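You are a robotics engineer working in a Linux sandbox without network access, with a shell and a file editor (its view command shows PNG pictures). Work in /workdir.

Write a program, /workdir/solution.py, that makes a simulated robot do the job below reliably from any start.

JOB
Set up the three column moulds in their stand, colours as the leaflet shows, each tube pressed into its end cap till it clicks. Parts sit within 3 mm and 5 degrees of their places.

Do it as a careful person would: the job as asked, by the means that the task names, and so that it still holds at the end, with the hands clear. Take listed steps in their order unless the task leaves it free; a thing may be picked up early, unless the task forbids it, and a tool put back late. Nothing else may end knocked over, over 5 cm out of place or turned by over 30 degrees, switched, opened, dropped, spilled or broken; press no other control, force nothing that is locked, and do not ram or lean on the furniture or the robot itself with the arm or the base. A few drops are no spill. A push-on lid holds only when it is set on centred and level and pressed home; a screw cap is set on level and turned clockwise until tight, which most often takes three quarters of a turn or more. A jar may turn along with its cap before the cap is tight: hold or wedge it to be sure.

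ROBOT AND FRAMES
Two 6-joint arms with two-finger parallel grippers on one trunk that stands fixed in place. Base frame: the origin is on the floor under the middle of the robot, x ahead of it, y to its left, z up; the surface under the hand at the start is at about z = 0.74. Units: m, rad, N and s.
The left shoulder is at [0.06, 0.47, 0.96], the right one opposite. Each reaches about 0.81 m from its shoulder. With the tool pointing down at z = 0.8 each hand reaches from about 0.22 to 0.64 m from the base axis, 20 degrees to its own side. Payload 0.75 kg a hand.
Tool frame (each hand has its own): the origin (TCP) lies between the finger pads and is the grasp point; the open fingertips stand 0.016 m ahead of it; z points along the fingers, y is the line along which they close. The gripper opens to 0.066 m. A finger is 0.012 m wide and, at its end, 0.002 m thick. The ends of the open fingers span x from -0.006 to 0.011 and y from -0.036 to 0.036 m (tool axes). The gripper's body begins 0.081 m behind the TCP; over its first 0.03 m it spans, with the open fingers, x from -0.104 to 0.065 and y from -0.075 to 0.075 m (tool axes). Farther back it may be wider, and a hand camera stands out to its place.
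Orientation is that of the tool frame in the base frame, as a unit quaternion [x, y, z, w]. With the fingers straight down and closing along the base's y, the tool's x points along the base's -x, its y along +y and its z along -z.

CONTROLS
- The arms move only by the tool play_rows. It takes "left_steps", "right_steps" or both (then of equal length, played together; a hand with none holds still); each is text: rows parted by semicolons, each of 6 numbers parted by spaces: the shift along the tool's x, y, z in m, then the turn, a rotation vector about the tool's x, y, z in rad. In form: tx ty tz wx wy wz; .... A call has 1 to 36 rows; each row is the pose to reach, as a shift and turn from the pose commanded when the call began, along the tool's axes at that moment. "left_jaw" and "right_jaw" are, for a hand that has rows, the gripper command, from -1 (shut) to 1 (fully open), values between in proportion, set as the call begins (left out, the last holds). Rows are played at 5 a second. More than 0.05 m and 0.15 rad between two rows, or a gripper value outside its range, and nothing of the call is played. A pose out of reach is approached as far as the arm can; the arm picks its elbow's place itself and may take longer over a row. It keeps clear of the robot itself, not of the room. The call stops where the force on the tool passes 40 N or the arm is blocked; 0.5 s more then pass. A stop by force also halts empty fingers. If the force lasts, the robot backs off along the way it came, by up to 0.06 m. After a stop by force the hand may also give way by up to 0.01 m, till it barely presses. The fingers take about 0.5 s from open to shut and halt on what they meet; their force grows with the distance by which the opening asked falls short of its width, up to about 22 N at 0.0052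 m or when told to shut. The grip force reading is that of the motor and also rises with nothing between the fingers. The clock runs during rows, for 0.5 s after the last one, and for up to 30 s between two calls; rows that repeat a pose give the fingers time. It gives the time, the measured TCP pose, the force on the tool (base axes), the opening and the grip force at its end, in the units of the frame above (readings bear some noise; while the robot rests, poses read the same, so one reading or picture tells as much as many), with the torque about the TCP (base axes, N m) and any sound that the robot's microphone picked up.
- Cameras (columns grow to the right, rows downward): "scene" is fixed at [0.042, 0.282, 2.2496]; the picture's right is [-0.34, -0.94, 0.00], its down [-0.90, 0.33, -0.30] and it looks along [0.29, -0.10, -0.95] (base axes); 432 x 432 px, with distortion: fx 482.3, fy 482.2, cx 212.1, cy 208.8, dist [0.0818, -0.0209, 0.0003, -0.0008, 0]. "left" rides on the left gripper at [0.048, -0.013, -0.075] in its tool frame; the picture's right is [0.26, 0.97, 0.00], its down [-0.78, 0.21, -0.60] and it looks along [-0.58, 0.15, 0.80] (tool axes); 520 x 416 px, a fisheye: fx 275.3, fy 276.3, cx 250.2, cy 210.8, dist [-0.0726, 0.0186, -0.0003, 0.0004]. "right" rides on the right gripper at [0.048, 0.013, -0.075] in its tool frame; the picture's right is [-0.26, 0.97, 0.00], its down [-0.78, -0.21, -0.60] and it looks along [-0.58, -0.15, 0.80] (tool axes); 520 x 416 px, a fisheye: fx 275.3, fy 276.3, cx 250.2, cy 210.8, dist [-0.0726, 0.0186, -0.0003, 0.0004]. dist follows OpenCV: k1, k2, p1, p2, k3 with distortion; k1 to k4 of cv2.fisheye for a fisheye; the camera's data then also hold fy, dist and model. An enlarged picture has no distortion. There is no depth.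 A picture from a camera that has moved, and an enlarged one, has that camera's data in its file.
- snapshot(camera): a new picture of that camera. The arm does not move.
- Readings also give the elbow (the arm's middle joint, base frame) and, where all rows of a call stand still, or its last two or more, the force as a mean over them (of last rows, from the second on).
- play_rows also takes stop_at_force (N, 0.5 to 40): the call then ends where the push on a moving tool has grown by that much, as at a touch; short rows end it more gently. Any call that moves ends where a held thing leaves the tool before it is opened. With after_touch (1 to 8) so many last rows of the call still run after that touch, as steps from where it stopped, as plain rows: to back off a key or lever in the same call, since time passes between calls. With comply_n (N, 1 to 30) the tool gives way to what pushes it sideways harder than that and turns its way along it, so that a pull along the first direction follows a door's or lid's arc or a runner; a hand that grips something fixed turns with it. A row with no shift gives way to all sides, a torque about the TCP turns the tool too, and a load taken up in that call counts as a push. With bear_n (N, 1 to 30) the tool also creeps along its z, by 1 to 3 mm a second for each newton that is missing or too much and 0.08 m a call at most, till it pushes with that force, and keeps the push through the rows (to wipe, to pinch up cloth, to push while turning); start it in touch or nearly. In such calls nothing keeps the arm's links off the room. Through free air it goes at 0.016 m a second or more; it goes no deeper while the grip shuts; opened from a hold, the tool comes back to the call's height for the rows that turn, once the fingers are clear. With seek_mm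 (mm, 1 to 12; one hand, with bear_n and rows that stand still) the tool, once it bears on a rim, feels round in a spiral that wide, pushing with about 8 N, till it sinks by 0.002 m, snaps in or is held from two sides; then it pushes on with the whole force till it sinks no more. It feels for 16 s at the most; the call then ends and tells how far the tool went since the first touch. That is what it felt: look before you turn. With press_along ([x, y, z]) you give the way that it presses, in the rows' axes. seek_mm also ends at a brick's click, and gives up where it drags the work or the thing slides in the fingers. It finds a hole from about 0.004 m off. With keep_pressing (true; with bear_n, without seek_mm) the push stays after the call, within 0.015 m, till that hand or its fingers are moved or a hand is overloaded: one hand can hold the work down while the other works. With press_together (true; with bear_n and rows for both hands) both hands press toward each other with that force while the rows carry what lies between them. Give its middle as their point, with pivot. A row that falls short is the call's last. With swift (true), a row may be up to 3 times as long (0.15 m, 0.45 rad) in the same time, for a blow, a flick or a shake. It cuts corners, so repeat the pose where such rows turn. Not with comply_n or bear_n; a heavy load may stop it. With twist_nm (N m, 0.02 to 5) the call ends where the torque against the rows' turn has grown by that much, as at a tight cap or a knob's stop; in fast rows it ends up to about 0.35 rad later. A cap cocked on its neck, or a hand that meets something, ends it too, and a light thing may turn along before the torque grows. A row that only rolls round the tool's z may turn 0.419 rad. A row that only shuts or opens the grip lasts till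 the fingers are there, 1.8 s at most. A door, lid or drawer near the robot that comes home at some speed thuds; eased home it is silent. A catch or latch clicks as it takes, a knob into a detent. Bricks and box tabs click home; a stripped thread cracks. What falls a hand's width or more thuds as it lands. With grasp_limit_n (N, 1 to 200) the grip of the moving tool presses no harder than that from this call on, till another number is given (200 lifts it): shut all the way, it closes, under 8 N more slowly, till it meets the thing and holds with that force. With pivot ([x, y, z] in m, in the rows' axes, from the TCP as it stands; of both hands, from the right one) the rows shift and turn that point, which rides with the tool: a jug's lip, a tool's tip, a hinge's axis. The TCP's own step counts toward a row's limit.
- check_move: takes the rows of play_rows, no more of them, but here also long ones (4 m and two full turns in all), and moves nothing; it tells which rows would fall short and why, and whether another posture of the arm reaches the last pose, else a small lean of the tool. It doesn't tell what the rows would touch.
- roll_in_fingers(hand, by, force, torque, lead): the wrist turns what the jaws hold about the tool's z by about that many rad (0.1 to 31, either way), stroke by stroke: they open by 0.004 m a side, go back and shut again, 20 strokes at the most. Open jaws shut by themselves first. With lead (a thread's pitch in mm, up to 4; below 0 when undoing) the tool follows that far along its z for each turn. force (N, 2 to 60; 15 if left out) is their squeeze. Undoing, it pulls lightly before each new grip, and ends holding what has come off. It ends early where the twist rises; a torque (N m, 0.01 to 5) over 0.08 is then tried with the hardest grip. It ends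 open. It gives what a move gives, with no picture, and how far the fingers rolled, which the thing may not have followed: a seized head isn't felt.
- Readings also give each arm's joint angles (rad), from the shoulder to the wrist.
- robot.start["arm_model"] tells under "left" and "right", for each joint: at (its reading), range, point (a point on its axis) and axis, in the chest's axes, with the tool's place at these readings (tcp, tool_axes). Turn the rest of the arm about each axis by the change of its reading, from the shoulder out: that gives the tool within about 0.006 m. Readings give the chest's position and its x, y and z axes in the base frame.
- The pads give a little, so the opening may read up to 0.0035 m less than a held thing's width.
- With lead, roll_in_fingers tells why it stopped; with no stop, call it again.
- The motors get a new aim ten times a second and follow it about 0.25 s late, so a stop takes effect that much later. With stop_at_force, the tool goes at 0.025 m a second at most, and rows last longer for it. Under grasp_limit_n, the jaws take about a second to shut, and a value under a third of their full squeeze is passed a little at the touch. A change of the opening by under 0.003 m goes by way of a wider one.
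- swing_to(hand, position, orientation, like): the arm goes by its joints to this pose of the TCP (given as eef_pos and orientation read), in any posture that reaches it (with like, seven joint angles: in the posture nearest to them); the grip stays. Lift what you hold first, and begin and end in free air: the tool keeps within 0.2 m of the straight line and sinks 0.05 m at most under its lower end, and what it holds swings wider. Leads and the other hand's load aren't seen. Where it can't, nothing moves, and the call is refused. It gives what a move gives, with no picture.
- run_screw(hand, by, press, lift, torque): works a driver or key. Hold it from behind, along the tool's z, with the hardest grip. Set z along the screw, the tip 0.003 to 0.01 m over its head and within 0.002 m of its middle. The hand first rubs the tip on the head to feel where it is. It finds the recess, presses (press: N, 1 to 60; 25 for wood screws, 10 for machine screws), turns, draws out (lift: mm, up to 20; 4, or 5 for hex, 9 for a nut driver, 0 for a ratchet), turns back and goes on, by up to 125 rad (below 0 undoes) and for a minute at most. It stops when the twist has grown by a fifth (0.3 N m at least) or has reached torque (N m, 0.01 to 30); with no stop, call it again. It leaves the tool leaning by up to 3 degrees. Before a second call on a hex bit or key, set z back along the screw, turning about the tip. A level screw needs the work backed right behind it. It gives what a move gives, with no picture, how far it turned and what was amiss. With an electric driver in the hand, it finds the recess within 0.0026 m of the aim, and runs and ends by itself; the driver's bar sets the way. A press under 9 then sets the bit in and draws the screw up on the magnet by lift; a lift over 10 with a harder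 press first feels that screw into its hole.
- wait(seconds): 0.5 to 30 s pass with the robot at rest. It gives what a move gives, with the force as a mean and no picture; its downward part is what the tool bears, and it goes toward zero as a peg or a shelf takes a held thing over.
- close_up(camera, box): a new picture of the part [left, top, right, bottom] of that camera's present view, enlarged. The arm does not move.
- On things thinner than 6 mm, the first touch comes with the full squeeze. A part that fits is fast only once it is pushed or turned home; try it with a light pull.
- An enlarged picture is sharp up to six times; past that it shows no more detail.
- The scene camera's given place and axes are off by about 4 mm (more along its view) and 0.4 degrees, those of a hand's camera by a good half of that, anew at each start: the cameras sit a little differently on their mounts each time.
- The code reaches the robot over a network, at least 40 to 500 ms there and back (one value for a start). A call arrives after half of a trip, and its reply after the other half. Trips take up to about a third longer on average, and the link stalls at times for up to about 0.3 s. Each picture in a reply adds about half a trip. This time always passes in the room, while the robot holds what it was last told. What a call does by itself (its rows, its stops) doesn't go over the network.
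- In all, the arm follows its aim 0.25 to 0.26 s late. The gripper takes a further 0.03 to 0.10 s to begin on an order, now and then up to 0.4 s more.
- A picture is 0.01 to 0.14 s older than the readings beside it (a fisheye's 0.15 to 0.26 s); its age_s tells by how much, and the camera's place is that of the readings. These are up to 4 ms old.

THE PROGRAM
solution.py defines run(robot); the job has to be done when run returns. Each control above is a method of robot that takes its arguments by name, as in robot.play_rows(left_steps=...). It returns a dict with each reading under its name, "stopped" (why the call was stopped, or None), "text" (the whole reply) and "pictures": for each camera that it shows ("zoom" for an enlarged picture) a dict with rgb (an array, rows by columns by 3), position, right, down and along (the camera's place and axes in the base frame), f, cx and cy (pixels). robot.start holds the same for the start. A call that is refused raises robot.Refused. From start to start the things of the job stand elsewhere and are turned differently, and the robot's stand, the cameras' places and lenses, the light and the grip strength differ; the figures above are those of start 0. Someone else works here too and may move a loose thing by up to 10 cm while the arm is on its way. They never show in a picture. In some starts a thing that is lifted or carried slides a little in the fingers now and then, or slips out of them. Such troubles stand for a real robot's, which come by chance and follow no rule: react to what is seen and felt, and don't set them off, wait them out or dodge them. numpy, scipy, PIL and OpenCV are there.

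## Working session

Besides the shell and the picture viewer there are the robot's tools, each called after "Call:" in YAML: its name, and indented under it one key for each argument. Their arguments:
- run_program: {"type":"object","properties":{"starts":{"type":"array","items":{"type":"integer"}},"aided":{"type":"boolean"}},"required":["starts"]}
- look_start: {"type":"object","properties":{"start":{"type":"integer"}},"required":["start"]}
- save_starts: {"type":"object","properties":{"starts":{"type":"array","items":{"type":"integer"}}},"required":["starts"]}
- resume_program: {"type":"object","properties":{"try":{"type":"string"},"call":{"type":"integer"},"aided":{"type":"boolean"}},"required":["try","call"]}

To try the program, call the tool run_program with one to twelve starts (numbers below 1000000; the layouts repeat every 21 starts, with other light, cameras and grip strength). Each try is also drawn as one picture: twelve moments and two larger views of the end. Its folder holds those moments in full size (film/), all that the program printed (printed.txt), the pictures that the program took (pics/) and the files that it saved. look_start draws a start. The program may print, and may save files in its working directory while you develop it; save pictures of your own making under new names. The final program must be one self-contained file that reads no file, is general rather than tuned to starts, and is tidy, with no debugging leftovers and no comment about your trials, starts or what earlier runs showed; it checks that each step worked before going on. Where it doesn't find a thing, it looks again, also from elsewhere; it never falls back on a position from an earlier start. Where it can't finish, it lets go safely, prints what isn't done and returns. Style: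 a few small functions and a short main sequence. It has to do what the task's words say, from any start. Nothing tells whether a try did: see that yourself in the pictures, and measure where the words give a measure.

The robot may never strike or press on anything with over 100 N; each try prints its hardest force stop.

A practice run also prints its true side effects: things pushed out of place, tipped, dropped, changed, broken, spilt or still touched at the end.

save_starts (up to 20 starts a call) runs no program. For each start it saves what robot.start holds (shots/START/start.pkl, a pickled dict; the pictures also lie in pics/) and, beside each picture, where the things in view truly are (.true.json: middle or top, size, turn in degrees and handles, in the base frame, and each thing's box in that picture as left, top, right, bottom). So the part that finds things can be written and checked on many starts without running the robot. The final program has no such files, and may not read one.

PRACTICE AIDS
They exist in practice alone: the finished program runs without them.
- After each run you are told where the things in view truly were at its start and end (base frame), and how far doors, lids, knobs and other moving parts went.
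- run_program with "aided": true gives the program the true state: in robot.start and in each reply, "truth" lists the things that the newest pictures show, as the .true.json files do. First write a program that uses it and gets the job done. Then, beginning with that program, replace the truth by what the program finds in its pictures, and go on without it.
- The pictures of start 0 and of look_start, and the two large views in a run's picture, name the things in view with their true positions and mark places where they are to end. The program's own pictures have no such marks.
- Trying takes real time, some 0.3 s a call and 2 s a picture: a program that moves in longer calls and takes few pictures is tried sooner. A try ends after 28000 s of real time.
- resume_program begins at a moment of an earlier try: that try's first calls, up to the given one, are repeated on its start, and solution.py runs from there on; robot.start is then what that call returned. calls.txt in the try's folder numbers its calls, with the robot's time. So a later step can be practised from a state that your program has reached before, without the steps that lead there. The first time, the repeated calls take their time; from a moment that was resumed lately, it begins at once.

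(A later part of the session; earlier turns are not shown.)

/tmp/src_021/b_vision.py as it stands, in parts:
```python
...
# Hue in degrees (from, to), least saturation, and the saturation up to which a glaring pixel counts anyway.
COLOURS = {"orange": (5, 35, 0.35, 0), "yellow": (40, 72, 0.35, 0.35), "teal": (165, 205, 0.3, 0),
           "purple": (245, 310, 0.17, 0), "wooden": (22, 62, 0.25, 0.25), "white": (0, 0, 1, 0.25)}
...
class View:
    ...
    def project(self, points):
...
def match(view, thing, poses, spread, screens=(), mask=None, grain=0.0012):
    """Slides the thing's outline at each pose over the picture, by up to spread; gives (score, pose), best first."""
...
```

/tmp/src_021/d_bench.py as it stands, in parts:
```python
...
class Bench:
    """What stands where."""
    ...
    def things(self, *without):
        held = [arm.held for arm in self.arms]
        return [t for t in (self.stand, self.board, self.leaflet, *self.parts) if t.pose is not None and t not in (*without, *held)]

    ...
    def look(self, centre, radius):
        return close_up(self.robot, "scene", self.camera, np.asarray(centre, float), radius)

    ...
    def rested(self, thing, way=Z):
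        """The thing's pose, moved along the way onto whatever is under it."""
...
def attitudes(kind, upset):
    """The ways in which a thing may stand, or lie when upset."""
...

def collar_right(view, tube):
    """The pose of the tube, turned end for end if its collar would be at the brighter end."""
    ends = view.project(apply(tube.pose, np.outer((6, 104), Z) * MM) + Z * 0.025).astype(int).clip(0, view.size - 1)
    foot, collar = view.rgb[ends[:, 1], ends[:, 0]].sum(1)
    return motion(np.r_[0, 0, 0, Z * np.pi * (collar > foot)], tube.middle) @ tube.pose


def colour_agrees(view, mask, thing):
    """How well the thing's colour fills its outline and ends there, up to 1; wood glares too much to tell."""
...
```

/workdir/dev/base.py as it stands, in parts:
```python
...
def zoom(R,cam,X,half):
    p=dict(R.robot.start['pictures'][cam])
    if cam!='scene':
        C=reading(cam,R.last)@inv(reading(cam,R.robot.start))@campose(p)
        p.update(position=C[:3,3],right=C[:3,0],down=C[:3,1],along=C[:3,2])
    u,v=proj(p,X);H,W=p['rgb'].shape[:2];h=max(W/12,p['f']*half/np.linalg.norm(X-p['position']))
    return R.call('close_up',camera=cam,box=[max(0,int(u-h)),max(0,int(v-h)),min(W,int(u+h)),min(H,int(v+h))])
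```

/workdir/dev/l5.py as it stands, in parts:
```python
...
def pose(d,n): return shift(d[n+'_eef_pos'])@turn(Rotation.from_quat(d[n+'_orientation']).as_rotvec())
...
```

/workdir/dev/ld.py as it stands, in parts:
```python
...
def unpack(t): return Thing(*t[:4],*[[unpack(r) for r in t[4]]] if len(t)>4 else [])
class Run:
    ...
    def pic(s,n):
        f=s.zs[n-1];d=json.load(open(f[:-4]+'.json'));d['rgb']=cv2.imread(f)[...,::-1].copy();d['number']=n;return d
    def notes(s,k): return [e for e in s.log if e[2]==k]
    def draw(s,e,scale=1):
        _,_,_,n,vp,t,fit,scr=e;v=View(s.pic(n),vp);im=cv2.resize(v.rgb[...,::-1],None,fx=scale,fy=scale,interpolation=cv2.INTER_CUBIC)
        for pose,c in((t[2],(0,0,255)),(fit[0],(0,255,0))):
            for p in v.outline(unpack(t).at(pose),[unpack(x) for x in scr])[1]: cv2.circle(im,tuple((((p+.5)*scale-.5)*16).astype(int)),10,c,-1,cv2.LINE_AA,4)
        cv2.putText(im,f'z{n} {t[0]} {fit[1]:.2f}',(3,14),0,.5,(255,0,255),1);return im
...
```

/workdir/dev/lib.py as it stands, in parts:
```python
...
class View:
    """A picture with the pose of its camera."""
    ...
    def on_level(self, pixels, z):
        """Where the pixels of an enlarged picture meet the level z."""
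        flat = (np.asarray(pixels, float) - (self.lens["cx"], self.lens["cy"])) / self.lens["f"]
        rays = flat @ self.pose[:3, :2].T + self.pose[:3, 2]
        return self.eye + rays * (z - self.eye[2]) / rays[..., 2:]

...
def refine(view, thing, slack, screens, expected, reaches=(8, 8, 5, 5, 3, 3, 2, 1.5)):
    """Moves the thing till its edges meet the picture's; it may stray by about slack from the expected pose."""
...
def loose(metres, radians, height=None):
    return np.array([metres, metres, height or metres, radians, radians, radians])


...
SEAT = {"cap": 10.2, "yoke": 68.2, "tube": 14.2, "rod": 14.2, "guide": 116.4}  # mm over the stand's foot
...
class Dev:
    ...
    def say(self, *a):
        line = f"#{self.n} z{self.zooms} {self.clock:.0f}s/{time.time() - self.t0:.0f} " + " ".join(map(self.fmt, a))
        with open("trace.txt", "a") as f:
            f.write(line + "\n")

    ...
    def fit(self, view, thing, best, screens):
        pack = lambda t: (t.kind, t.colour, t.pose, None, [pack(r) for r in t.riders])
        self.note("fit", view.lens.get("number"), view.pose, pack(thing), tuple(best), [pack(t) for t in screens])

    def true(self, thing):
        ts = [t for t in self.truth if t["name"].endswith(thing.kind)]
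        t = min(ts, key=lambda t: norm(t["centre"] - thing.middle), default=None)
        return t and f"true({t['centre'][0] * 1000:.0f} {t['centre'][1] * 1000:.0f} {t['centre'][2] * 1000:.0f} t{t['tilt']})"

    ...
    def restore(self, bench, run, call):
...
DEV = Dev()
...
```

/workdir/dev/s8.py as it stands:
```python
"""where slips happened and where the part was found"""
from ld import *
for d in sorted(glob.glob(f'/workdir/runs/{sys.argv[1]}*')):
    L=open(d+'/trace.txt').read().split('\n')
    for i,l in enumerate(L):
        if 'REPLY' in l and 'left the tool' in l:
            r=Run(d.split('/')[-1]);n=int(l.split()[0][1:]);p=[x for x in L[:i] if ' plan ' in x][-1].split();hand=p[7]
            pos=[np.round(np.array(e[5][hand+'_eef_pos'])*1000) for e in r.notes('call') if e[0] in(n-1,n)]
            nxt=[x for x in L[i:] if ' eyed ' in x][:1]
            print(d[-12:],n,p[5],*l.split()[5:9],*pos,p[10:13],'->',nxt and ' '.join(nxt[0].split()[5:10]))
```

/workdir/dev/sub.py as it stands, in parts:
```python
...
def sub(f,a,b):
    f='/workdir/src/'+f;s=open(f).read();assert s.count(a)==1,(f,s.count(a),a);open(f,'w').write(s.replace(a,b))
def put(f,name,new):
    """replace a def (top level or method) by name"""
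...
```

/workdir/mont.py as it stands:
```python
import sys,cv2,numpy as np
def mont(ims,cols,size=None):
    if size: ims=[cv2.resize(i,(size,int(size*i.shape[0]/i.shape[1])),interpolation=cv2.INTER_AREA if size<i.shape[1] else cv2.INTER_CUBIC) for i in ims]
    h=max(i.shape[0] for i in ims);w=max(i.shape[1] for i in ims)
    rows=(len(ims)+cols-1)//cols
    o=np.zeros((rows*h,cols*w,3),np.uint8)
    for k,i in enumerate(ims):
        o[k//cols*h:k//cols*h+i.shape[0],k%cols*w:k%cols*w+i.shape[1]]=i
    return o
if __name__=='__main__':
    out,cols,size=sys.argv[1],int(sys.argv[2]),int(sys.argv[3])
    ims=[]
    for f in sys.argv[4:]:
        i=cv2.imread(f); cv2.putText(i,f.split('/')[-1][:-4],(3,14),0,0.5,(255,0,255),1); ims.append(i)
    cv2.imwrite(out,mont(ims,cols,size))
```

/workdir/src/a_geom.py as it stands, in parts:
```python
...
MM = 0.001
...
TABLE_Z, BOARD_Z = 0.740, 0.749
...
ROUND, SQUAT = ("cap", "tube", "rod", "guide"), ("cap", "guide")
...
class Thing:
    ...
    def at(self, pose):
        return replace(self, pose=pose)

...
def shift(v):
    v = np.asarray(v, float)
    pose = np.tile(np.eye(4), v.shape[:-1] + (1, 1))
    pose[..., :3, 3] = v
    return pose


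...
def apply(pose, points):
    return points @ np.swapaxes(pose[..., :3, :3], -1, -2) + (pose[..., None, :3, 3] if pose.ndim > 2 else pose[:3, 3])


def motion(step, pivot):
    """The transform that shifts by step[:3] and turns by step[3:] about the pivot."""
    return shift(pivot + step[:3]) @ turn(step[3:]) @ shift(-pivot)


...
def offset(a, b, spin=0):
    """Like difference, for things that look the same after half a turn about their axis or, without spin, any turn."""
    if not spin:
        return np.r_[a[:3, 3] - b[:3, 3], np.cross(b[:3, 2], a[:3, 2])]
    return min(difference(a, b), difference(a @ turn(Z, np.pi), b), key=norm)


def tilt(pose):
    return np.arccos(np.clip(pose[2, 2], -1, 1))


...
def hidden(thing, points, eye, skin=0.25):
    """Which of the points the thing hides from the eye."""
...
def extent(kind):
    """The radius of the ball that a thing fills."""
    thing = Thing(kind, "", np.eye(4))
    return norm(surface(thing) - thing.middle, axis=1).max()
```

View /tmp/m.png

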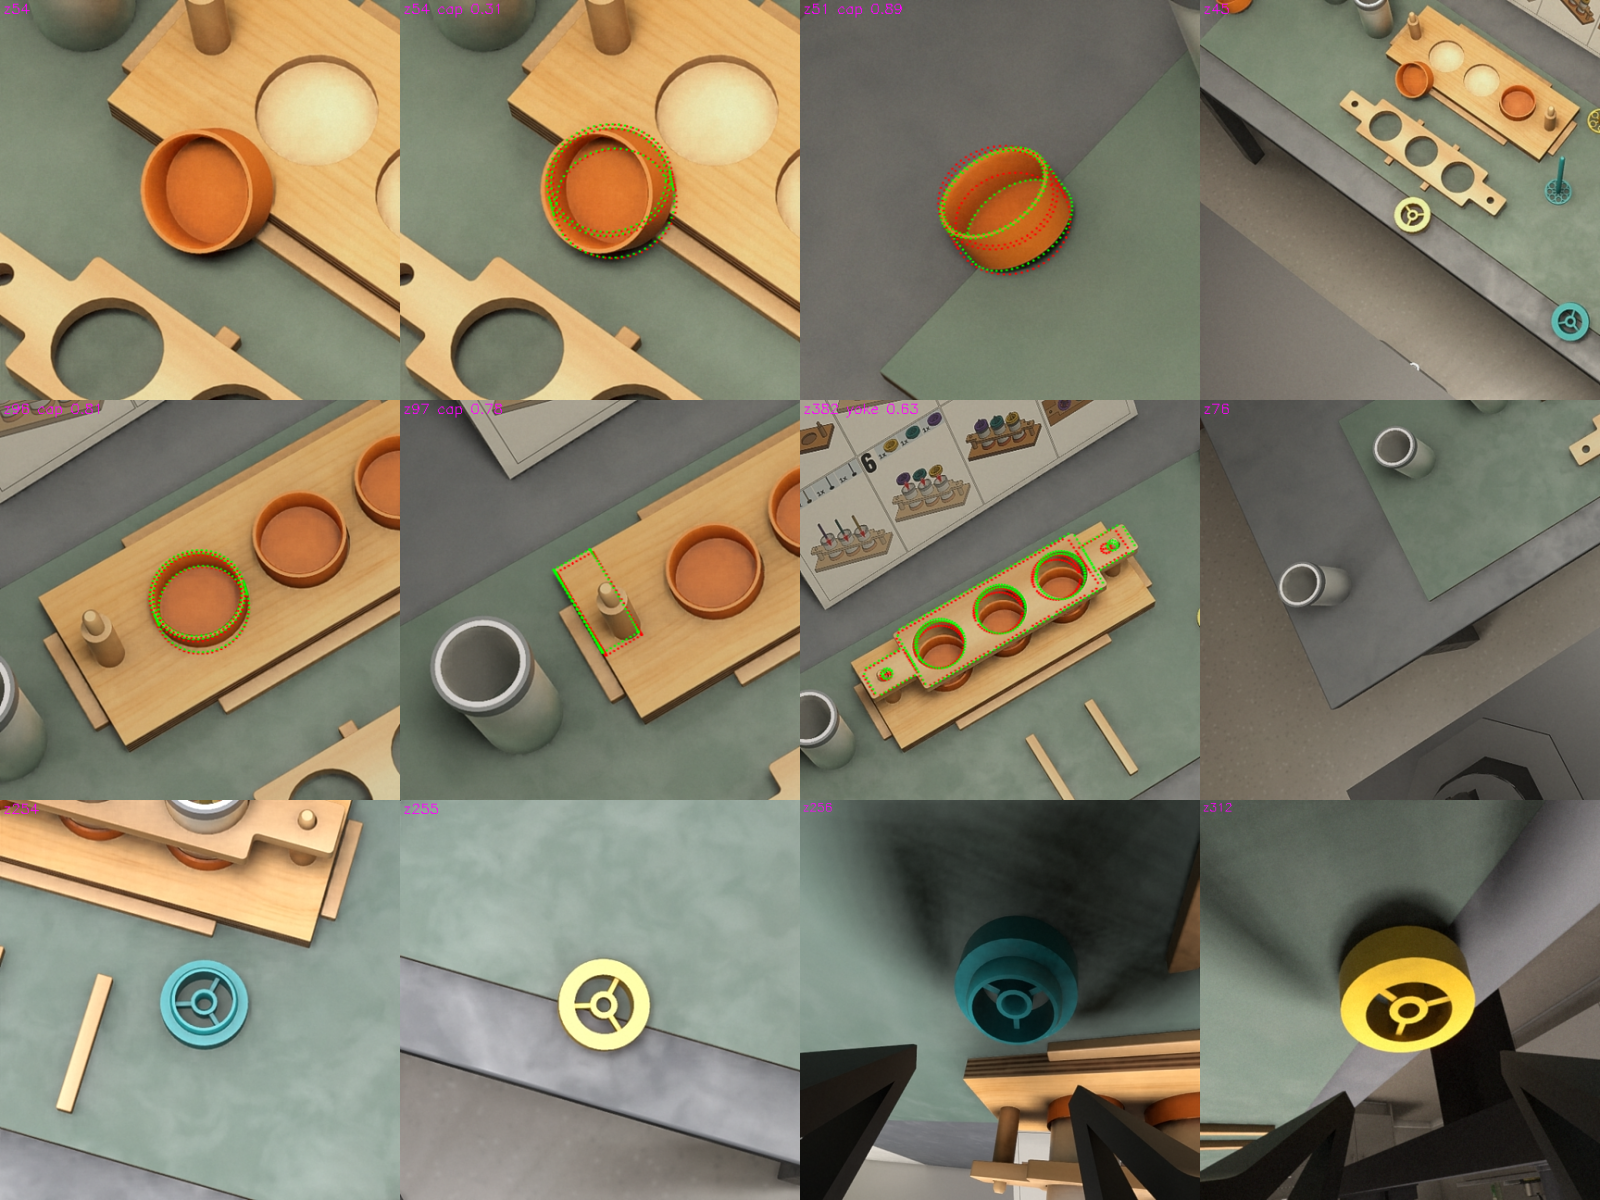

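```bash
cd /workdir/dev && export OMP_NUM_THREADS=1 && python3 s8.py 0 2>&1 | tail -20; cat > c9.py <<'E'
from ld import *
def hs(view):
    rgb = view.rgb.astype(np.float32) + 1
    dull = rgb[rgb.min(2) > 0.72 * rgb.max(2)]
    cast = np.median(dull / dull.mean(1, keepdims=True), axis=0) ** 0.7 if len(dull) else 1
    return cv2.cvtColor(rgb / cast, cv2.COLOR_RGB2HSV)
for d in sorted(glob.glob('/workdir/runs/01[89]*')+glob.glob('/workdir/runs/02*')):
    r=Run(d.split('/')[-1]);o=d[-8:]
    for kind,k in(('stand',1),('cap',3)):
        es=[e for e in r.notes('fit') if e[5][0]==kind and e[6][1]>.6 and e[3]<30 and e[4][2,3]>1.5][:k]
        for e in es:
            v=View(r.pic(e[3]),e[4]);t=unpack(e[5]).at(e[6][0]);g=v.on_level(np.indices(v.rgb.shape[:2])[::-1,::3,::3].reshape(2,-1).T,TABLE_Z)
            ins=hidden(t,g,v.eye,1);h=hs(v)[::3,::3].reshape(-1,3)[ins]
            o+=' | %s h%2.0f %2.0f %2.0f s%.2f'%(kind[0],*np.percentile(h[:,0],(10,50,90)),np.median(h[:,1]))
    print(o)
E
python3 c9.py
```

```text
Traceback (most recent call last):
  File "/workdir/dev/s8.py", line 4, in <module>
    L=open(d+'/trace.txt').read().split('\n')
      ~~~~^^^^^^^^^^^^^^^^
FileNotFoundError: [Errno 2] No such file or directory: '/workdir/runs/002_start1/trace.txt'
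_start64 | s h28 30 34 s0.47 | c h17 18 22 s0.61 | c h17 18 21 s0.64 | c h21 22 25 s0.76
_start65 | s h29 30 32 s0.48 | c h18 19 22 s0.68 | c h17 18 22 s0.66 | c h21 23 25 s0.80
_start68 | s h28 30 34 s0.47 | c h19 21 24 s0.67 | c h16 18 22 s0.59 | c h15 17 21 s0.59
_start70 | s h27 29 30 s0.50 | c h17 18 21 s0.66 | c h17 18 21 s0.68 | c h21 23 25 s0.82
_start73 | s h30 43 51 s0.31 | c h18 19 23 s0.60 | c h18 20 23 s0.56 | c h22 23 27 s0.79
_start76 | s h28 29 30 s0.48 | c h16 17 21 s0.63 | c h16 17 21 s0.60 | c h20 21 24 s0.74
_start78 | s h30 33 39 s0.49
_start82 | s h29 41 63 s0.38 | c h16 19 23 s0.59 | c h16 20 23 s0.57 | c h19 21 24 s0.67
start100 | s h35 54 248 s0.24 | c h21 23 26 s0.72 | c h19 22 25 s0.58 | c h19 23 26 s0.53
start102 | s h30 34 41 s0.38 | c h18 19 22 s0.60 | c h18 19 22 s0.63 | c h21 22 25 s0.70
start103 | s h29 32 37 s0.44 | c h20 22 24 s0.65 | c h17 19 23 s0.58 | c h17 18 22 s0.59
_start87 | s h28 30 36 s0.48 | c h16 18 22 s0.59 | c h16 18 22 s0.60 | c h20 22 25 s0.73
_start88 | s h27 30 34 s0.49 | c h19 21 23 s0.77 | c h18 21 23 s0.74 | c h21 25 26 s0.83
_start92 | s h28 29 31 s0.47 | c h17 18 22 s0.61 | c h20 21 24 s0.66 | c h17 18 22 s0.64
_start95 | s h29 31 34 s0.47 | c h17 18 21 s0.64 | c h16 18 22 s0.62 | c h20 21 24 s0.67
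_start98
start105 | s h27 29 30 s0.49 | c h20 21 24 s0.73 | c h17 18 22 s0.70 | c h17 18 22 s0.67
start106 | s h28 33 41 s0.43 | c h16 18 22 s0.61 | c h17 18 22 s0.59 | c h20 22 25 s0.72
start108 | s h30 34 37 s0.41 | c h16 18 22 s0.56 | c h16 18 22 s0.56 | c h20 22 25 s0.72
start111 | s h29 30 35 s0.46 | c h17 18 21 s0.63 | c h20 21 24 s0.66 | c h17 18 22 s0.60
start114 | s h28 30 32 s0.49 | c h20 21 24 s0.67 | c h16 17 21 s0.61 | c h16 18 21 s0.59
start117 | s h31 35 42 s0.38 | c h18 19 22 s0.59 | c h18 19 22 s0.63 | c h21 22 25 s0.67
start119 | s h28 48 62 s0.27 | c h17 21 23 s0.69 | c h17 22 24 s0.68 | c h19 23 26 s0.65
start122 | s h31 44 62 s0.28 | c h21 23 25 s0.72 | c h19 20 23 s0.64 | c h19 21 23 s0.59
start124 | s h28 33 40 s0.42 | c h17 18 22 s0.60 | c h16 18 22 s0.60 | c h19 21 24 s0.65
start125 | s h29 39 54 s0.41 | c h17 19 23 s0.66 | c h18 20 23 s0.63 | c h21 22 25 s0.74
start126 | s h29 33 40 s0.44 | c h17 18 22 s0.60 | c h20 22 24 s0.65 | c h17 18 22 s0.62
start130 | s h29 33 38 s0.42 | c h16 18 22 s0.58 | c h17 19 22 s0.58 | c h21 22 26 s0.76
start131 | s h29 34 38 s0.39 | c h20 22 24 s0.67 | c h16 18 22 s0.56 | c h17 18 23 s0.55
start133 | s h29 33 39 s0.43 | c h18 19 23 s0.62 | c h17 19 22 s0.64 | c h21 22 25 s0.79
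start134 | s h30 32 36 s0.45 | c h17 19 22 s0.60 | c h20 22 24 s0.65 | c h17 19 22 s0.63
start136 | s h29 32 38 s0.44 | c h18 20 22 s0.71 | c h18 20 23 s0.68 | c h22 24 26 s0.84
start137 | s h29 30 33 s0.46 | c h16 18 21 s0.61 | c h17 18 21 s0.64 | c h20 21 24 s0.68
start142 | s h28 32 40 s0.43 | c h17 19 22 s0.65 | c h17 19 22 s0.67 | c h21 22 24 s0.74
```

```bash
cd /workdir/dev && export OMP_NUM_THREADS=1 && for k in 01[5-9] 02; do python3 s8.py $k; done; cat > d9.py <<'E'
from ld import *
res={}
for d in sorted(glob.glob('/workdir/runs/01[89]*')+glob.glob('/workdir/runs/02*')):
    r=Run(d.split('/')[-1])
    for e in r.notes('fit'):
        if e[5][0] in SEAT and e[6][1]>.55 and e[3]<30 and r.pic(e[3])['rgb'].shape[0]==432:
            v=View(r.pic(e[3]),e[4]);t=unpack(e[5]).at(e[6][0]);ray=t.middle-v.eye;p=shift(ray/ray[2]*.03)@t.pose
            for _ in range(2): p,*_=f=refine(v,t.at(p),loose(.1,.2),[unpack(x) for x in e[7]],p)
            res.setdefault((t.kind,tilt(t.pose)>1),[]).append(((t.at(p).middle-t.middle)[2]*1000,np.degrees(norm(offset(p,t.pose)[3:])),f.share,e[6][1]))
for k,a in res.items():
    a=np.array(a);np.set_printoptions(precision=2);print(k,len(a),*np.percentile(a,(0,10,50,90,100),axis=0).T)
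E
python3 d9.py; grep -B3 PLACED ../runs/021_start136/trace.txt | grep -e view -e PLACED | cut -c1-150 | tail -24;  grep -B3 PLACED ../runs/021_start131/trace.txt | grep -e view -e PLACED | cut -c1-150 | tail -9
```

```text
s/015_start6 133 yoke stopped in row 1 [395.  52. 818.] [395.  52. 818.] ['goal', '(544.2', '19.1'] -> yoke fit[(387.9 24.5 758.7 t0.1)
s/015_start6 227 tube stopped in row 7 [539. 320. 855.] [540. 320. 893.] ['goal', '(544.2', '19.1'] -> tube fit[(540.5 318.0 749.3 t0.3)
/018_start65 85 cap stopped in row 7 [354. 428. 771.] [353. 426. 811.] ['goal', '(499.4', '121.9'] -> cap fit[(340.6 425.2 746.8 t0.6)
/018_start68 247 tube stopped in row 18 [529. 367. 891.] [ 520.   83. 1037.] ['goal', '(547.6', '39.9'] -> tube fit[(491.7 166.6 774.0 t88.5)
/018_start73 142 yoke stopped in row 9 [446.  99. 816.] [552.  95. 880.] ['goal', '(600.9', '65.2'] -> yoke fit[(458.5 62.2 759.0 t0.1)
/018_start82 228 tube stopped in row 7 [562. 397. 850.] [562. 397. 891.] ['goal', '(602.5', '18.1'] -> tube fit[(570.3 394.0 749.0 t0.2)
019_start103 242 tube stopped in row 10 [594. 485. 880.] [608. 346. 933.] ['goal', '(604.6', '94.8'] -> tube fit[(609.5 431.6 749.0 t0.4)
/019_start92 403 guide stopped in row 9 [ 478. -417.  805.] [ 544. -264.  878.] ['goal', '(562.0', '25.6'] -> guide fit[(505.5 -378.9 747.0 t0.2)
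/019_start95 230 tube stopped in row 9 [474. 478. 894.] [504. 302. 958.] ['goal', '(497.6', '138.2'] -> tube fit[(496.9 407.2 748.6 t0.3)
020_start111 109 cap stopped in row 10 [403. 408. 812.] [434. 385. 881.] ['goal', '(549.6', '84.9'] -> cap fit[(404.9 351.7 744.6 t2.5)
021_start142 144 cap stopped in row 12 [578. 580. 812.] [599. 514. 990.] ['goal', '(553.3', '149.9'] -> cap fit[(591.0 580.5 738.0 t0.5)
('yoke', np.False_) 35 [-33.65 -17.09  -4.66  -0.63   0.49] [ 0.1   0.29  9.74 12.34 14.78] [0.55 0.74 0.89 0.91 0.93] [0.55 0.88 0.9  0.92 0.92]
('cap', np.False_) 99 [-11.31  -2.64   0.45   2.     2.89] [0.03 0.26 0.64 0.97 3.1 ] [0.81 0.85 0.89 0.97 0.98] [0.73 0.85 0.89 0.94 0.99]
('tube', np.False_) 95 [-7.31 -3.66 -1.54  0.09  2.93] [0.01 0.1  0.14 0.3  1.04] [0.6  0.95 0.98 0.99 0.99] [0.57 0.93 0.97 0.98 0.99]
('guide', np.False_) 99 [-10.28  -4.35  -1.49   0.3    5.23] [0.03 0.16 0.45 0.79 8.97] [0.72 0.78 0.83 0.86 0.9 ] [0.72 0.78 0.82 0.86 0.9 ]
('rod', np.False_) 94 [-9.89 -4.55 -1.51  1.58 33.86] [0.   0.01 0.05 0.43 1.26] [0.66 0.77 0.83 0.86 0.88] [0.73 0.78 0.82 0.85 0.89]
('tube', np.True_) 6 [-7.11 -6.72  4.47 14.02 15.33] [0.34 0.4  1.54 3.03 3.11] [0.48 0.54 0.72 0.8  0.82] [0.68 0.71 0.8  0.82 0.82]
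('rod', np.True_) 4 [-5.4  -5.07 -3.55 10.26 15.86] [0.04 0.09 0.21 1.47 2.  ] [0.6  0.63 0.71 0.8  0.83] [0.67 0.69 0.76 0.8  0.8 ]
#74 z41 210s/296   view 40 orange cap fit[(593.6 -7.0 758.8 t0.5) s0.82 n118] <0.4 -0.8 -0.4|-0.4 -0.3 0.0>
#74 z41 210s/296   view 41 orange cap fit[(592.8 -7.6 760.4 t0.3) s0.95 n119] <-0.4 -1.4 1.2|0.0 0.3 -0.0>
#74 z41 210s/296 PLACED orange cap <-0.0 -0.6 -0.0|-0.1 -0.1 0.0> true(602 -3 771 t0)
#796 z661 1271s/2065   view 660 orange cap fit[(591.7 65.4 747.2 t3.9) s0.49 n30] <-1.5 -0.5 -12.0|-3.7 -0.9 0.0>
#796 z661 1271s/2065   view 661 orange cap fit[(592.7 60.4 749.8 t1.1) s0.66 n61] <-0.5 -5.5 -9.4|-0.9 -0.5 0.0>
#796 z661 1271s/2065 PLACED orange cap <-0.5 -5.5 -9.4|-0.9 -0.7 0.0> true(602 -3 771 t0)
#903 z743 1445s/2288   view 742 orange cap fit[(593.4 66.3 758.8 t0.9) s0.72 n105] <0.3 0.4 -0.4|-0.2 0.9 0.0>
#903 z743 1445s/2288   view 743 orange cap fit[(593.6 66.1 759.8 t0.1) s0.94 n142] <0.5 0.3 0.6|0.0 0.1 -0.0>
#903 z743 1445s/2288 PLACED orange cap <0.5 0.5 0.2|0.1 0.2 -0.0> true(603 71 771 t0)
#206 z93 495s/636   view 93 wooden yoke fit[(554.3 -26.5 817.3 t0.2) s0.90 n270] <-0.6 -0.7 0.1|0.1 0.2 -0.0>
#206 z93 495s/636 PLACED wooden yoke <-0.8 -0.8 0.3|0.1 0.1 -0.0> true(552 -30 823 t0)
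#243 z107 584s/768   view 106 white tube fit[(555.5 -98.1 763.7 t0.9) s0.97 n263] <1.0 -0.4 0.5|0.4 -0.9 0.0>
#243 z107 584s/769   view 107 white tube fit[(555.0 -97.4 762.2 t0.7) s0.96 n226] <0.5 0.3 -1.0|0.3 -0.6 0.0>
#243 z107 584s/769 PLACED white tube <0.9 -0.5 0.1|0.3 -0.7 0.0> true(553 -101 818 t0)
#277 z121 660s/890   view 120 white tube fit[(555.4 -27.0 763.5 t0.7) s0.95 n260] <0.5 -1.2 0.3|0.1 -0.7 0.0>
#277 z121 660s/890   view 121 white tube fit[(555.5 -26.2 763.1 t0.8) s0.97 n264] <0.6 -0.4 -0.1|0.5 -0.6 0.0>
#277 z121 660s/890 PLACED white tube <0.7 -1.1 0.2|0.3 -0.7 0.0> true(553 -29 818 t0)
#803 z578 1384s/2096 PLACED white tube False true(553 -29 818 t0)
```

```bash
cd /workdir/dev && export OMP_NUM_THREADS=1 && cat sub.py; for p in "126 569 594" "131 290 317" "130 258 285" "137 341 354"; do set -- $p; sed -n "/^#$2 /,/^#$3 /p" ../runs/021_start$1/trace.txt | grep -e tube -e SURVEY -e 'teal rod' | head -22| cut -c1-150; echo; done
```

```text
import re
def sub(f,a,b):
    f='/workdir/src/'+f;s=open(f).read();assert s.count(a)==1,(f,s.count(a),a);open(f,'w').write(s.replace(a,b))
def put(f,name,new):
    """replace a def (top level or method) by name"""
    f='/workdir/src/'+f;L=open(f).read().split('\n')
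    i=[k for k,l in enumerate(L) if re.match(r'\s*def '+name+r'\(',l)];assert len(i)==1,(f,name,i);i=i[0]
    ind=len(L[i])-len(L[i].lstrip());j=i+1
    while j<len(L) and (not L[j].strip() or len(L[j])-len(L[j].lstrip())>ind): j+=1
    if new:
        while not L[j-1].strip(): j-=1
    open(f,'w').write('\n'.join(L[:i]+(new.strip('\n').split('\n') if new else [])+L[j:]))
#569 z390 1024s/1486 SETBACK the white tube has left the fingers
#578 z397 1038s/1499 inspect white tube fit[(523.5 625.4 740.0 t0.1) s0.99 n332] colour 1.00
#579 z398 1038s/1501 inspect white tube fit[(559.4 223.6 767.1 t0.3) s0.54 n102] colour 1.00
#580 z399 1038s/1502 inspect white tube fit[(857.1 750.7 740.0 t0.0) s0.60 n22] colour -10.67
#581 z400 1038s/1503 inspect white tube fit[(392.7 -437.8 740.0 t0.0) s0.08 n-131] colour 1.00
#582 z401 1038s/1504 inspect white tube fit[(561.8 223.5 767.0 t0.1) s0.45 n58] colour 1.00
#583 z402 1038s/1505 inspect white tube fit[(610.0 217.6 767.0 t0.1) s0.13 n-104] colour -1.19
#584 z403 1038s/1506 inspect white tube fit[(282.4 10.9 740.0 t0.1) s0.09 n-120] colour 1.00
#585 z404 1038s/1508 inspect white tube fit[(557.3 223.5 768.5 t3.2) s0.41 n36] colour 1.00
#590 z409 1038s/1522 inspect teal rod fit[(582.7 -67.9 749.0 t0.1) s0.74 n150] colour 1.00
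#591 z410 1038s/1525 SURVEY missing
#591 z410 1038s/1525 plan white tube plan[0.2 left h108 lean32 goal (547.8 126.0 763.2 t0.0)]
#594 z411 1057s/1536 eyed white tube fit[(550.2 202.8 749.7 t5.1) s0.19 n-58] <-9.2 -20.8 -17.4|-5.4 -0.7 0.0>

#290 z123 690s/919 SETBACK the white tube has left the fingers
#300 z130 705s/933 inspect white tube fit[(608.0 -57.0 767.0 t0.0) s0.12 n-100] colour 1.00
#301 z131 705s/934 inspect white tube fit[(400.8 -566.4 740.0 t0.1) s0.09 n-128] colour 1.00
#302 z132 705s/935 inspect white tube fit[(787.0 -582.0 740.0 t0.0) s0.03 n-62] colour 1.00
#303 z133 705s/936 inspect white tube fit[(697.6 -598.9 740.0 t0.0) s0.00 n-123] colour 0.00
#304 z134 705s/937 inspect white tube fit[(411.7 -566.4 740.0 t0.0) s0.06 n-140] colour 1.00
#305 z135 705s/938 inspect white tube fit[(359.8 -47.3 749.0 t0.0) s0.06 n-140] colour 0.49
#310 z140 705s/950 inspect teal rod fit[(587.3 -342.0 749.0 t0.1) s0.81 n174] colour 1.00
#312 z142 705s/961 inspect white tube fit[(801.9 -648.4 765.0 t88.6) s0.36 n3] colour 0.93
#313 z143 705s/963 inspect white tube fit[(356.2 16.2 774.0 t87.4) s0.18 n-58] colour 0.04
#314 z144 705s/965 inspect white tube fit[(395.1 -644.8 765.0 t88.6) s0.22 n-38] colour 0.23
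#315 z145 705s/967 inspect white tube fit[(513.6 -645.7 765.1 t88.6) s0.17 n-62] colour -0.00
#316 z146 705s/969 inspect white tube fit[(374.7 -55.0 773.9 t83.9) s0.13 n-74] colour 0.03
#317 z147 705s/973 inspect white tube fit[(391.5 -641.2 764.6 t79.3) s0.33 n-0] colour 0.38

#258 z121 614s/837 SETBACK the white tube has left the fingers
#267 z128 623s/848 inspect white tube fit[(546.9 489.9 740.0 t0.1) s0.16 n-87] colour 1.00
#268 z129 623s/849 inspect white tube fit[(548.4 532.5 740.0 t0.0) s0.12 n-106] colour 1.00
#269 z130 623s/850 inspect white tube fit[(333.4 52.4 749.0 t0.0) s0.06 n-139] colour 0.03
#270 z131 623s/851 inspect white tube fit[(404.4 -45.3 749.0 t0.1) s0.15 n-94] colour 1.00
#271 z132 623s/851 inspect white tube fit[(383.9 -516.8 740.0 t0.1) s0.10 n-118] colour 1.00
#272 z133 623s/852 inspect white tube fit[(414.2 -517.6 740.0 t0.0) s0.03 n-156] colour 0.10
#277 z138 623s/867 inspect teal rod fit[(291.7 -329.5 740.0 t0.2) s0.80 n171] colour 1.00
#279 z140 623s/885 inspect white tube fit[(580.6 469.9 764.9 t88.6) s0.82 n180] colour 1.00
#280 z141 623s/897 inspect white tube fit[(491.6 -53.5 791.9 t95.4) s0.70 n200] colour 1.00
#280 z141 623s/897 SURVEY missing
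#280 z141 623s/901 plan white tube plan[4.7 right h108 lean64 goal (354.4 -86.5 749.0 t0.0)]
#284 z142 663s/915 eyed white tube fit[(493.5 -52.3 792.0 t98.2) s0.82 n119] <1.9 1.2 0.1|0.6 -2.7 2.0>
#286 z143 666s/919 eyed white tube fit[(493.9 -52.0 794.2 t99.6) s0.80 n106] <0.4 0.3 2.2|0.4 -1.3 0.0>
#295 z143 689s/947 plan white tube plan[0.4 left h108 lean40 goal (543.2 22.3 763.2 t0.0)]
#301 z144 712s/964 eyed white tube fit[(357.7 -86.8 749.9 t0.1) s0.96 n316] <2.0 -0.6 1.3|-0.1 0.1 0.0>
#303 z145 714s/968 eyed white tube fit[(357.8 -86.7 750.3 t0.2) s0.92 n299] <0.1 0.1 0.3|0.0 -0.0 0.0>
#310 z147 733s/994   view 146 white tube fit[(543.0 20.8 850.6 t0.4) s0.89 n272] <-0.4 -1.2 2.9|0.4 -0.1 -0.0>
#310 z147 733s/994   view 147 white tube fit[(542.8 22.4 849.6 t0.6) s0.94 n281] <-0.6 0.4 1.9|0.3 0.4 -0.0>
#310 z147 733s/994 OFF white tube yoke <-0.5 -0.7 21.4|0.2 0.4 0.2> true(552 20 905 t0)
#313 z149 737s/1004   view 148 white tube fit[(542.9 21.4 836.1 t0.2) s0.88 n265] <-0.1 -0.1 -0.5|0.1 -0.3 0.0>
#313 z149 737s/1005   view 149 white tube fit[(542.6 22.4 835.9 t0.3) s0.93 n274] <-0.3 0.8 -0.8|-0.0 0.2 -0.0>

#341 z156 861s/1190 SETBACK the teal rod has left the fingers
```

```bash
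cd /workdir/dev && export OMP_NUM_THREADS=1 && cat > e30.py <<'E'
from sub import *
sub('b_vision.py','"orange": (5, 35,','"orange": (5, 28,')
put('b_vision.py','leans','''
def leans(*angles, count=8):
    around = np.arange(count) * 2 * np.pi / count
    return [np.zeros(6)] + [np.r_[0, 0, 0, a * np.cos(t), a * np.sin(t), 0] for a in angles for t in around]
''')
put('d_bench.py','collar_right','''
def collar_right(view, thing):
    """The pose of the thing; a lying tube is turned end for end if its collar would be at the brighter end."""
    if thing.kind != "tube" or abs(thing.pose[2, 2]) > 0.4:
        return thing.pose
    ends = view.project(apply(thing.pose, np.outer((6, 104), Z) * MM) + Z * 0.025).astype(int).clip(0, view.size - 1)
    foot, collar = view.rgb[ends[:, 1], ends[:, 0]].sum(1)
    return motion(np.r_[0, 0, 0, thing.pose[:3, 0] * np.pi * (collar > foot)], thing.middle) @ thing.pose
''')
put('d_bench.py','inspect','''
def best_fit(bench, view, mask, thing, poses, sway, height=0.0002):
    """The best fit from among the poses; it may tilt by about sway and lie about height off what is under it."""
    def rest(pose):
        return collar_right(view, thing.at(bench.rested(thing.at(pose), thing.at(pose).middle - view.eye)))

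    def fitted(pose):
        for reaches in ((8, 8, 5, 5, 3), (3, 2, 1.5)):
            pose, *_ = fit = refine(view, thing.at(pose), (0.03, 0.03, height, sway, sway, 0.2), screens, rest(pose), reaches)
        return fit

    screens = [t for t in bench.things() if t.kind in ROUND]
    for spread, keep in ((0.5 * extent(thing.kind), 12), (0.012, 8)):
        poses = [rest(pose) for _, pose in match(view, thing, poses, spread, screens, mask, 0.002)[:keep]]
    best = max(map(fitted, poses), key=lambda fit: fit.count)
    DEV.fit(view, thing.at(poses[0]), best, screens)  #DEV
    DEV.say("    try", thing, best, sway, height)  #DEV
    return best


def inspect(bench, look, thing, spot, upset):
    """Fits the thing in a close view of the spot, askew if that fits much better; it counts as far as the colour agrees."""
    view = look(spot, 0.03 + 1.2 * extent(thing.kind))
    mask, poses = view.mask(thing.colour), [shift(spot - thing.at(a).middle) @ a for a in attitudes(thing.kind, upset)]
    best = best_fit(bench, view, mask, thing, poses, 0.03 if upset or thing.kind not in SEAT else 0.002)
    if thing.kind in SEAT and best.share < 0.85 and colour_agrees(view, mask, thing.at(best.pose)) > 0.3:
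        middle, angles = thing.at(best.pose).middle, np.arange(1, 15 if thing.kind in ROUND else 3) * np.pi / 14
        for variants, sway in ((leans(), 0.002), (leans(*angles, count=24), 0.2)):
            other = best_fit(bench, view, mask, thing, [motion(v, middle) @ best.pose for v in variants], sway, 0.05)
            best = other if other.count > 1.2 * best.count + 10 else best
    DEV.say("inspect", thing, best, "colour %.2f" % colour_agrees(view, mask, thing.at(best.pose)))  #DEV
    return best._replace(share=best.share * colour_agrees(view, mask, thing.at(best.pose)))
''')
E
python3 e30.py; cd ..; python3 build.py dev; cd dev
cat > i1.py <<'E'
"""re-run inspect on recorded close views: i1.py RUN:zoom[:u] ..."""
from ld import *
import os;os.makedirs('/tmp/w',exist_ok=True);os.chdir('/tmp/w')
class R: pass
def bench_at(r,call):
    ro=R();ro.start=pickle.load(open(r.dir+'/start.pkl','rb'));b=Bench(ro);S=[e[0] for e in r.notes('state')]
    DEV.restore(b,r.dir.split('/')[-1],max([s for s in S if s<=call],default=S[0]));return b
def redo(r,n,upset):
    e=[e for e in r.notes('fit') if e[3]==n][-1];b=bench_at(r,e[0]);t=unpack(e[5]);spot=t.middle
    for p in b.parts:
        if p.slot is None and p.pose is not None and p.kind==t.kind and norm(p.middle-spot)<.04: p.pose=None
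    v=View(r.pic(n),e[4]);DEV.log=[];f=inspect(b,lambda *a:v,t.at(None),spot,upset);k=[x for x in DEV.log if x[2]=='fit' and x[6][0] is f.pose][0]
    DEV.truth=[x for c in r.notes('call') if abs(c[0]-e[0])<9 for x in c[5].get('truth',[])]
    return e,t,f,k
if __name__=='__main__':
    DEV.say=lambda *a:print(*map(DEV.fmt,a));ims=[]
    for a in sys.argv[1:]:
        run,n,*u=a.split(':');r=Run(run);t0=time.time();e,t,f,k=redo(r,int(n),bool(u));print('=>',a,t.at(f.pose).middle*1000,DEV.true(t.at(f.pose)),'%.1fs'%(time.time()-t0));ims.append(r.draw(k))
    cv2.imwrite('/tmp/m.png',mont(ims,4,400))
E
python3 i1.py 021_start136:54 021_start136:51 021_start134:96:u 021_start134:97:u 021_start134:382:u 021_start142:254 021_start126:398 021_start131:130 021_start130:141:u 021_start130:131 021_start130:128 021_start126:409
```

```text
1390 lines
    try orange cap fit[(526.7 146.3 767.0 t0.0) s0.31 n-6] 0.002 0.0002
    try orange cap fit[(521.7 140.9 782.1 t0.0) s0.27 n-18] 0.002 0.05
    try orange cap fit[(534.1 150.0 764.1 t33.9) s0.89 n164] 0.2 0.05
inspect orange cap fit[(534.1 150.0 764.1 t33.9) s0.89 n164] colour 1.00
=> 021_start136:54 [527.4 149.9 774.1] true(536 154 774 t34) 2.0s
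    try orange cap fit[(471.8 492.5 749.0 t0.0) s0.20 n-40] 0.002 0.0002
    try orange cap fit[(477.2 505.6 729.0 t0.0) s0.21 n-36] 0.002 0.05
    try orange cap fit[(471.9 498.2 772.5 t158.7) s0.89 n93] 0.2 0.05
inspect orange cap fit[(471.9 498.2 772.5 t158.7) s0.89 n93] colour 1.00
=> 021_start136:51 [471.9 493.8 761.3] true(481 498 761 t20) 1.9s
    try orange cap fit[(552.7 88.5 767.5 t1.1) s0.81 n142] 0.03 0.0002
    try orange cap fit[(553.9 88.3 764.4 t1.0) s0.82 n143] 0.002 0.05
    try orange cap fit[(556.1 86.9 770.9 t20.1) s0.63 n92] 0.2 0.05
inspect orange cap fit[(552.7 88.5 767.5 t1.1) s0.81 n142] colour 1.00
=> 021_start134:96:u [552.9  88.5 779.5] true(551 92 771 t0) 2.4s
    try orange cap fit[(540.9 156.5 795.4 t89.3) s0.73 n100] 0.03 0.0002
    try orange cap fit[(517.5 155.8 865.7 t89.3) s0.74 n105] 0.002 0.05
    try orange cap fit[(522.0 146.3 841.7 t89.8) s0.78 n116] 0.2 0.05
inspect orange cap fit[(540.9 156.5 795.4 t89.3) s0.73 n100] colour 0.71
=> 021_start134:97:u [541.  168.5 795.5] true(551 92 771 t0) 2.5s
    try wooden yoke fit[(572.0 8.8 782.8 t10.5) s0.64 n212] 0.03 0.0002
    try wooden yoke fit[(563.3 12.4 806.5 t10.5) s0.70 n255] 0.002 0.05
    try wooden yoke fit[(559.4 14.0 813.8 t5.1) s0.76 n298] 0.2 0.05
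inspect wooden yoke fit[(559.4 14.0 813.8 t5.1) s0.76 n298] colour 1.00
=> 021_start134:382:u [558.9  14.2 819.7] true(552 19 823 t0) 2.9s
    try teal guide fit[(441.6 -24.4 749.0 t0.1) s0.71 n118] 0.002 0.0002
    try teal guide fit[(442.6 -24.0 744.1 t0.2) s0.70 n117] 0.002 0.05
    try teal guide fit[(444.1 -23.3 758.5 t166.6) s0.79 n220] 0.2 0.05
inspect teal guide fit[(444.1 -23.3 758.5 t166.6) s0.79 n220] colour 1.00
=> 021_start142:254 [446.4 -22.7 748.3] true(441 -31 759 t180) 2.6s
    try white tube fit[(563.4 221.2 767.0 t0.1) s0.42 n42] 0.002 0.0002
    try white tube fit[(553.0 221.2 781.9 t0.3) s0.54 n106] 0.002 0.05
    try white tube fit[(604.2 222.4 782.2 t24.7) s0.73 n194] 0.2 0.05
inspect white tube fit[(604.2 222.4 782.2 t24.7) s0.73 n194] colour 1.00
=> 021_start126:398 [581.2 222.9 832.2] true(538 218 884 t0) 2.7s
    try white tube fit[(608.0 -57.0 767.0 t0.0) s0.12 n-100] 0.002 0.0002
    try white tube fit[(624.5 -68.8 734.2 t0.1) s0.11 n-103] 0.002 0.05
    try white tube fit[(556.8 -25.5 872.6 t155.7) s0.57 n55] 0.2 0.05
inspect white tube fit[(556.8 -25.5 872.6 t155.7) s0.57 n55] colour 1.00
=> 021_start131:130 [576.2 -37.1 822.4] true(553 -29 818 t0) 2.7s
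    try white tube fit[(491.6 -53.5 791.9 t95.4) s0.71 n202] 0.03 0.0002
    try white tube fit[(399.2 -82.9 780.9 t84.4) s0.62 n114] 0.002 0.05
    try white tube fit[(492.8 -52.3 794.0 t100.1) s0.86 n214] 0.2 0.05
inspect white tube fit[(491.6 -53.5 791.9 t95.4) s0.71 n202] colour 1.00
=> 021_start130:141:u [439.3 -69.6 786.7] true(451 -74 784 t99) 3.4s
    try white tube fit[(404.6 -45.3 749.0 t0.1) s0.15 n-94] 0.002 0.0002
    try white tube fit[(410.0 -49.8 736.4 t0.1) s0.12 n-110] 0.002 0.05
    try white tube fit[(419.0 17.1 775.1 t63.8) s0.61 n150] 0.2 0.05
inspect white tube fit[(419.0 17.1 775.1 t63.8) s0.61 n150] colour 1.00
=> 021_start130:131 [431.2 -30.8 799.4] true(451 -74 784 t99) 2.8s
    try white tube fit[(546.9 489.9 740.0 t0.1) s0.16 n-87] 0.002 0.0002
    try white tube fit[(549.0 490.3 735.6 t0.2) s0.17 n-86] 0.002 0.05
    try white tube fit[(491.2 495.3 758.5 t67.1) s0.59 n138] 0.2 0.05
inspect white tube fit[(491.2 495.3 758.5 t67.1) s0.59 n138] colour 0.53
=> 021_start130:128 [541.9 494.8 779.9] true(586 523 766 t89) 2.6s
    try teal rod fit[(582.7 -67.9 749.0 t0.1) s0.74 n150] 0.002 0.0002
    try teal rod fit[(583.5 -68.5 747.1 t0.1) s0.75 n154] 0.002 0.05
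    try teal rod fit[(583.9 -68.7 746.3 t0.1) s0.75 n151] 0.2 0.05
inspect teal rod fit[(582.7 -67.9 749.0 t0.1) s0.74 n150] colour 1.00
=> 021_start126:409 [582.8 -67.9 824. ] true(586 -74 824 t0) 2.6s
```

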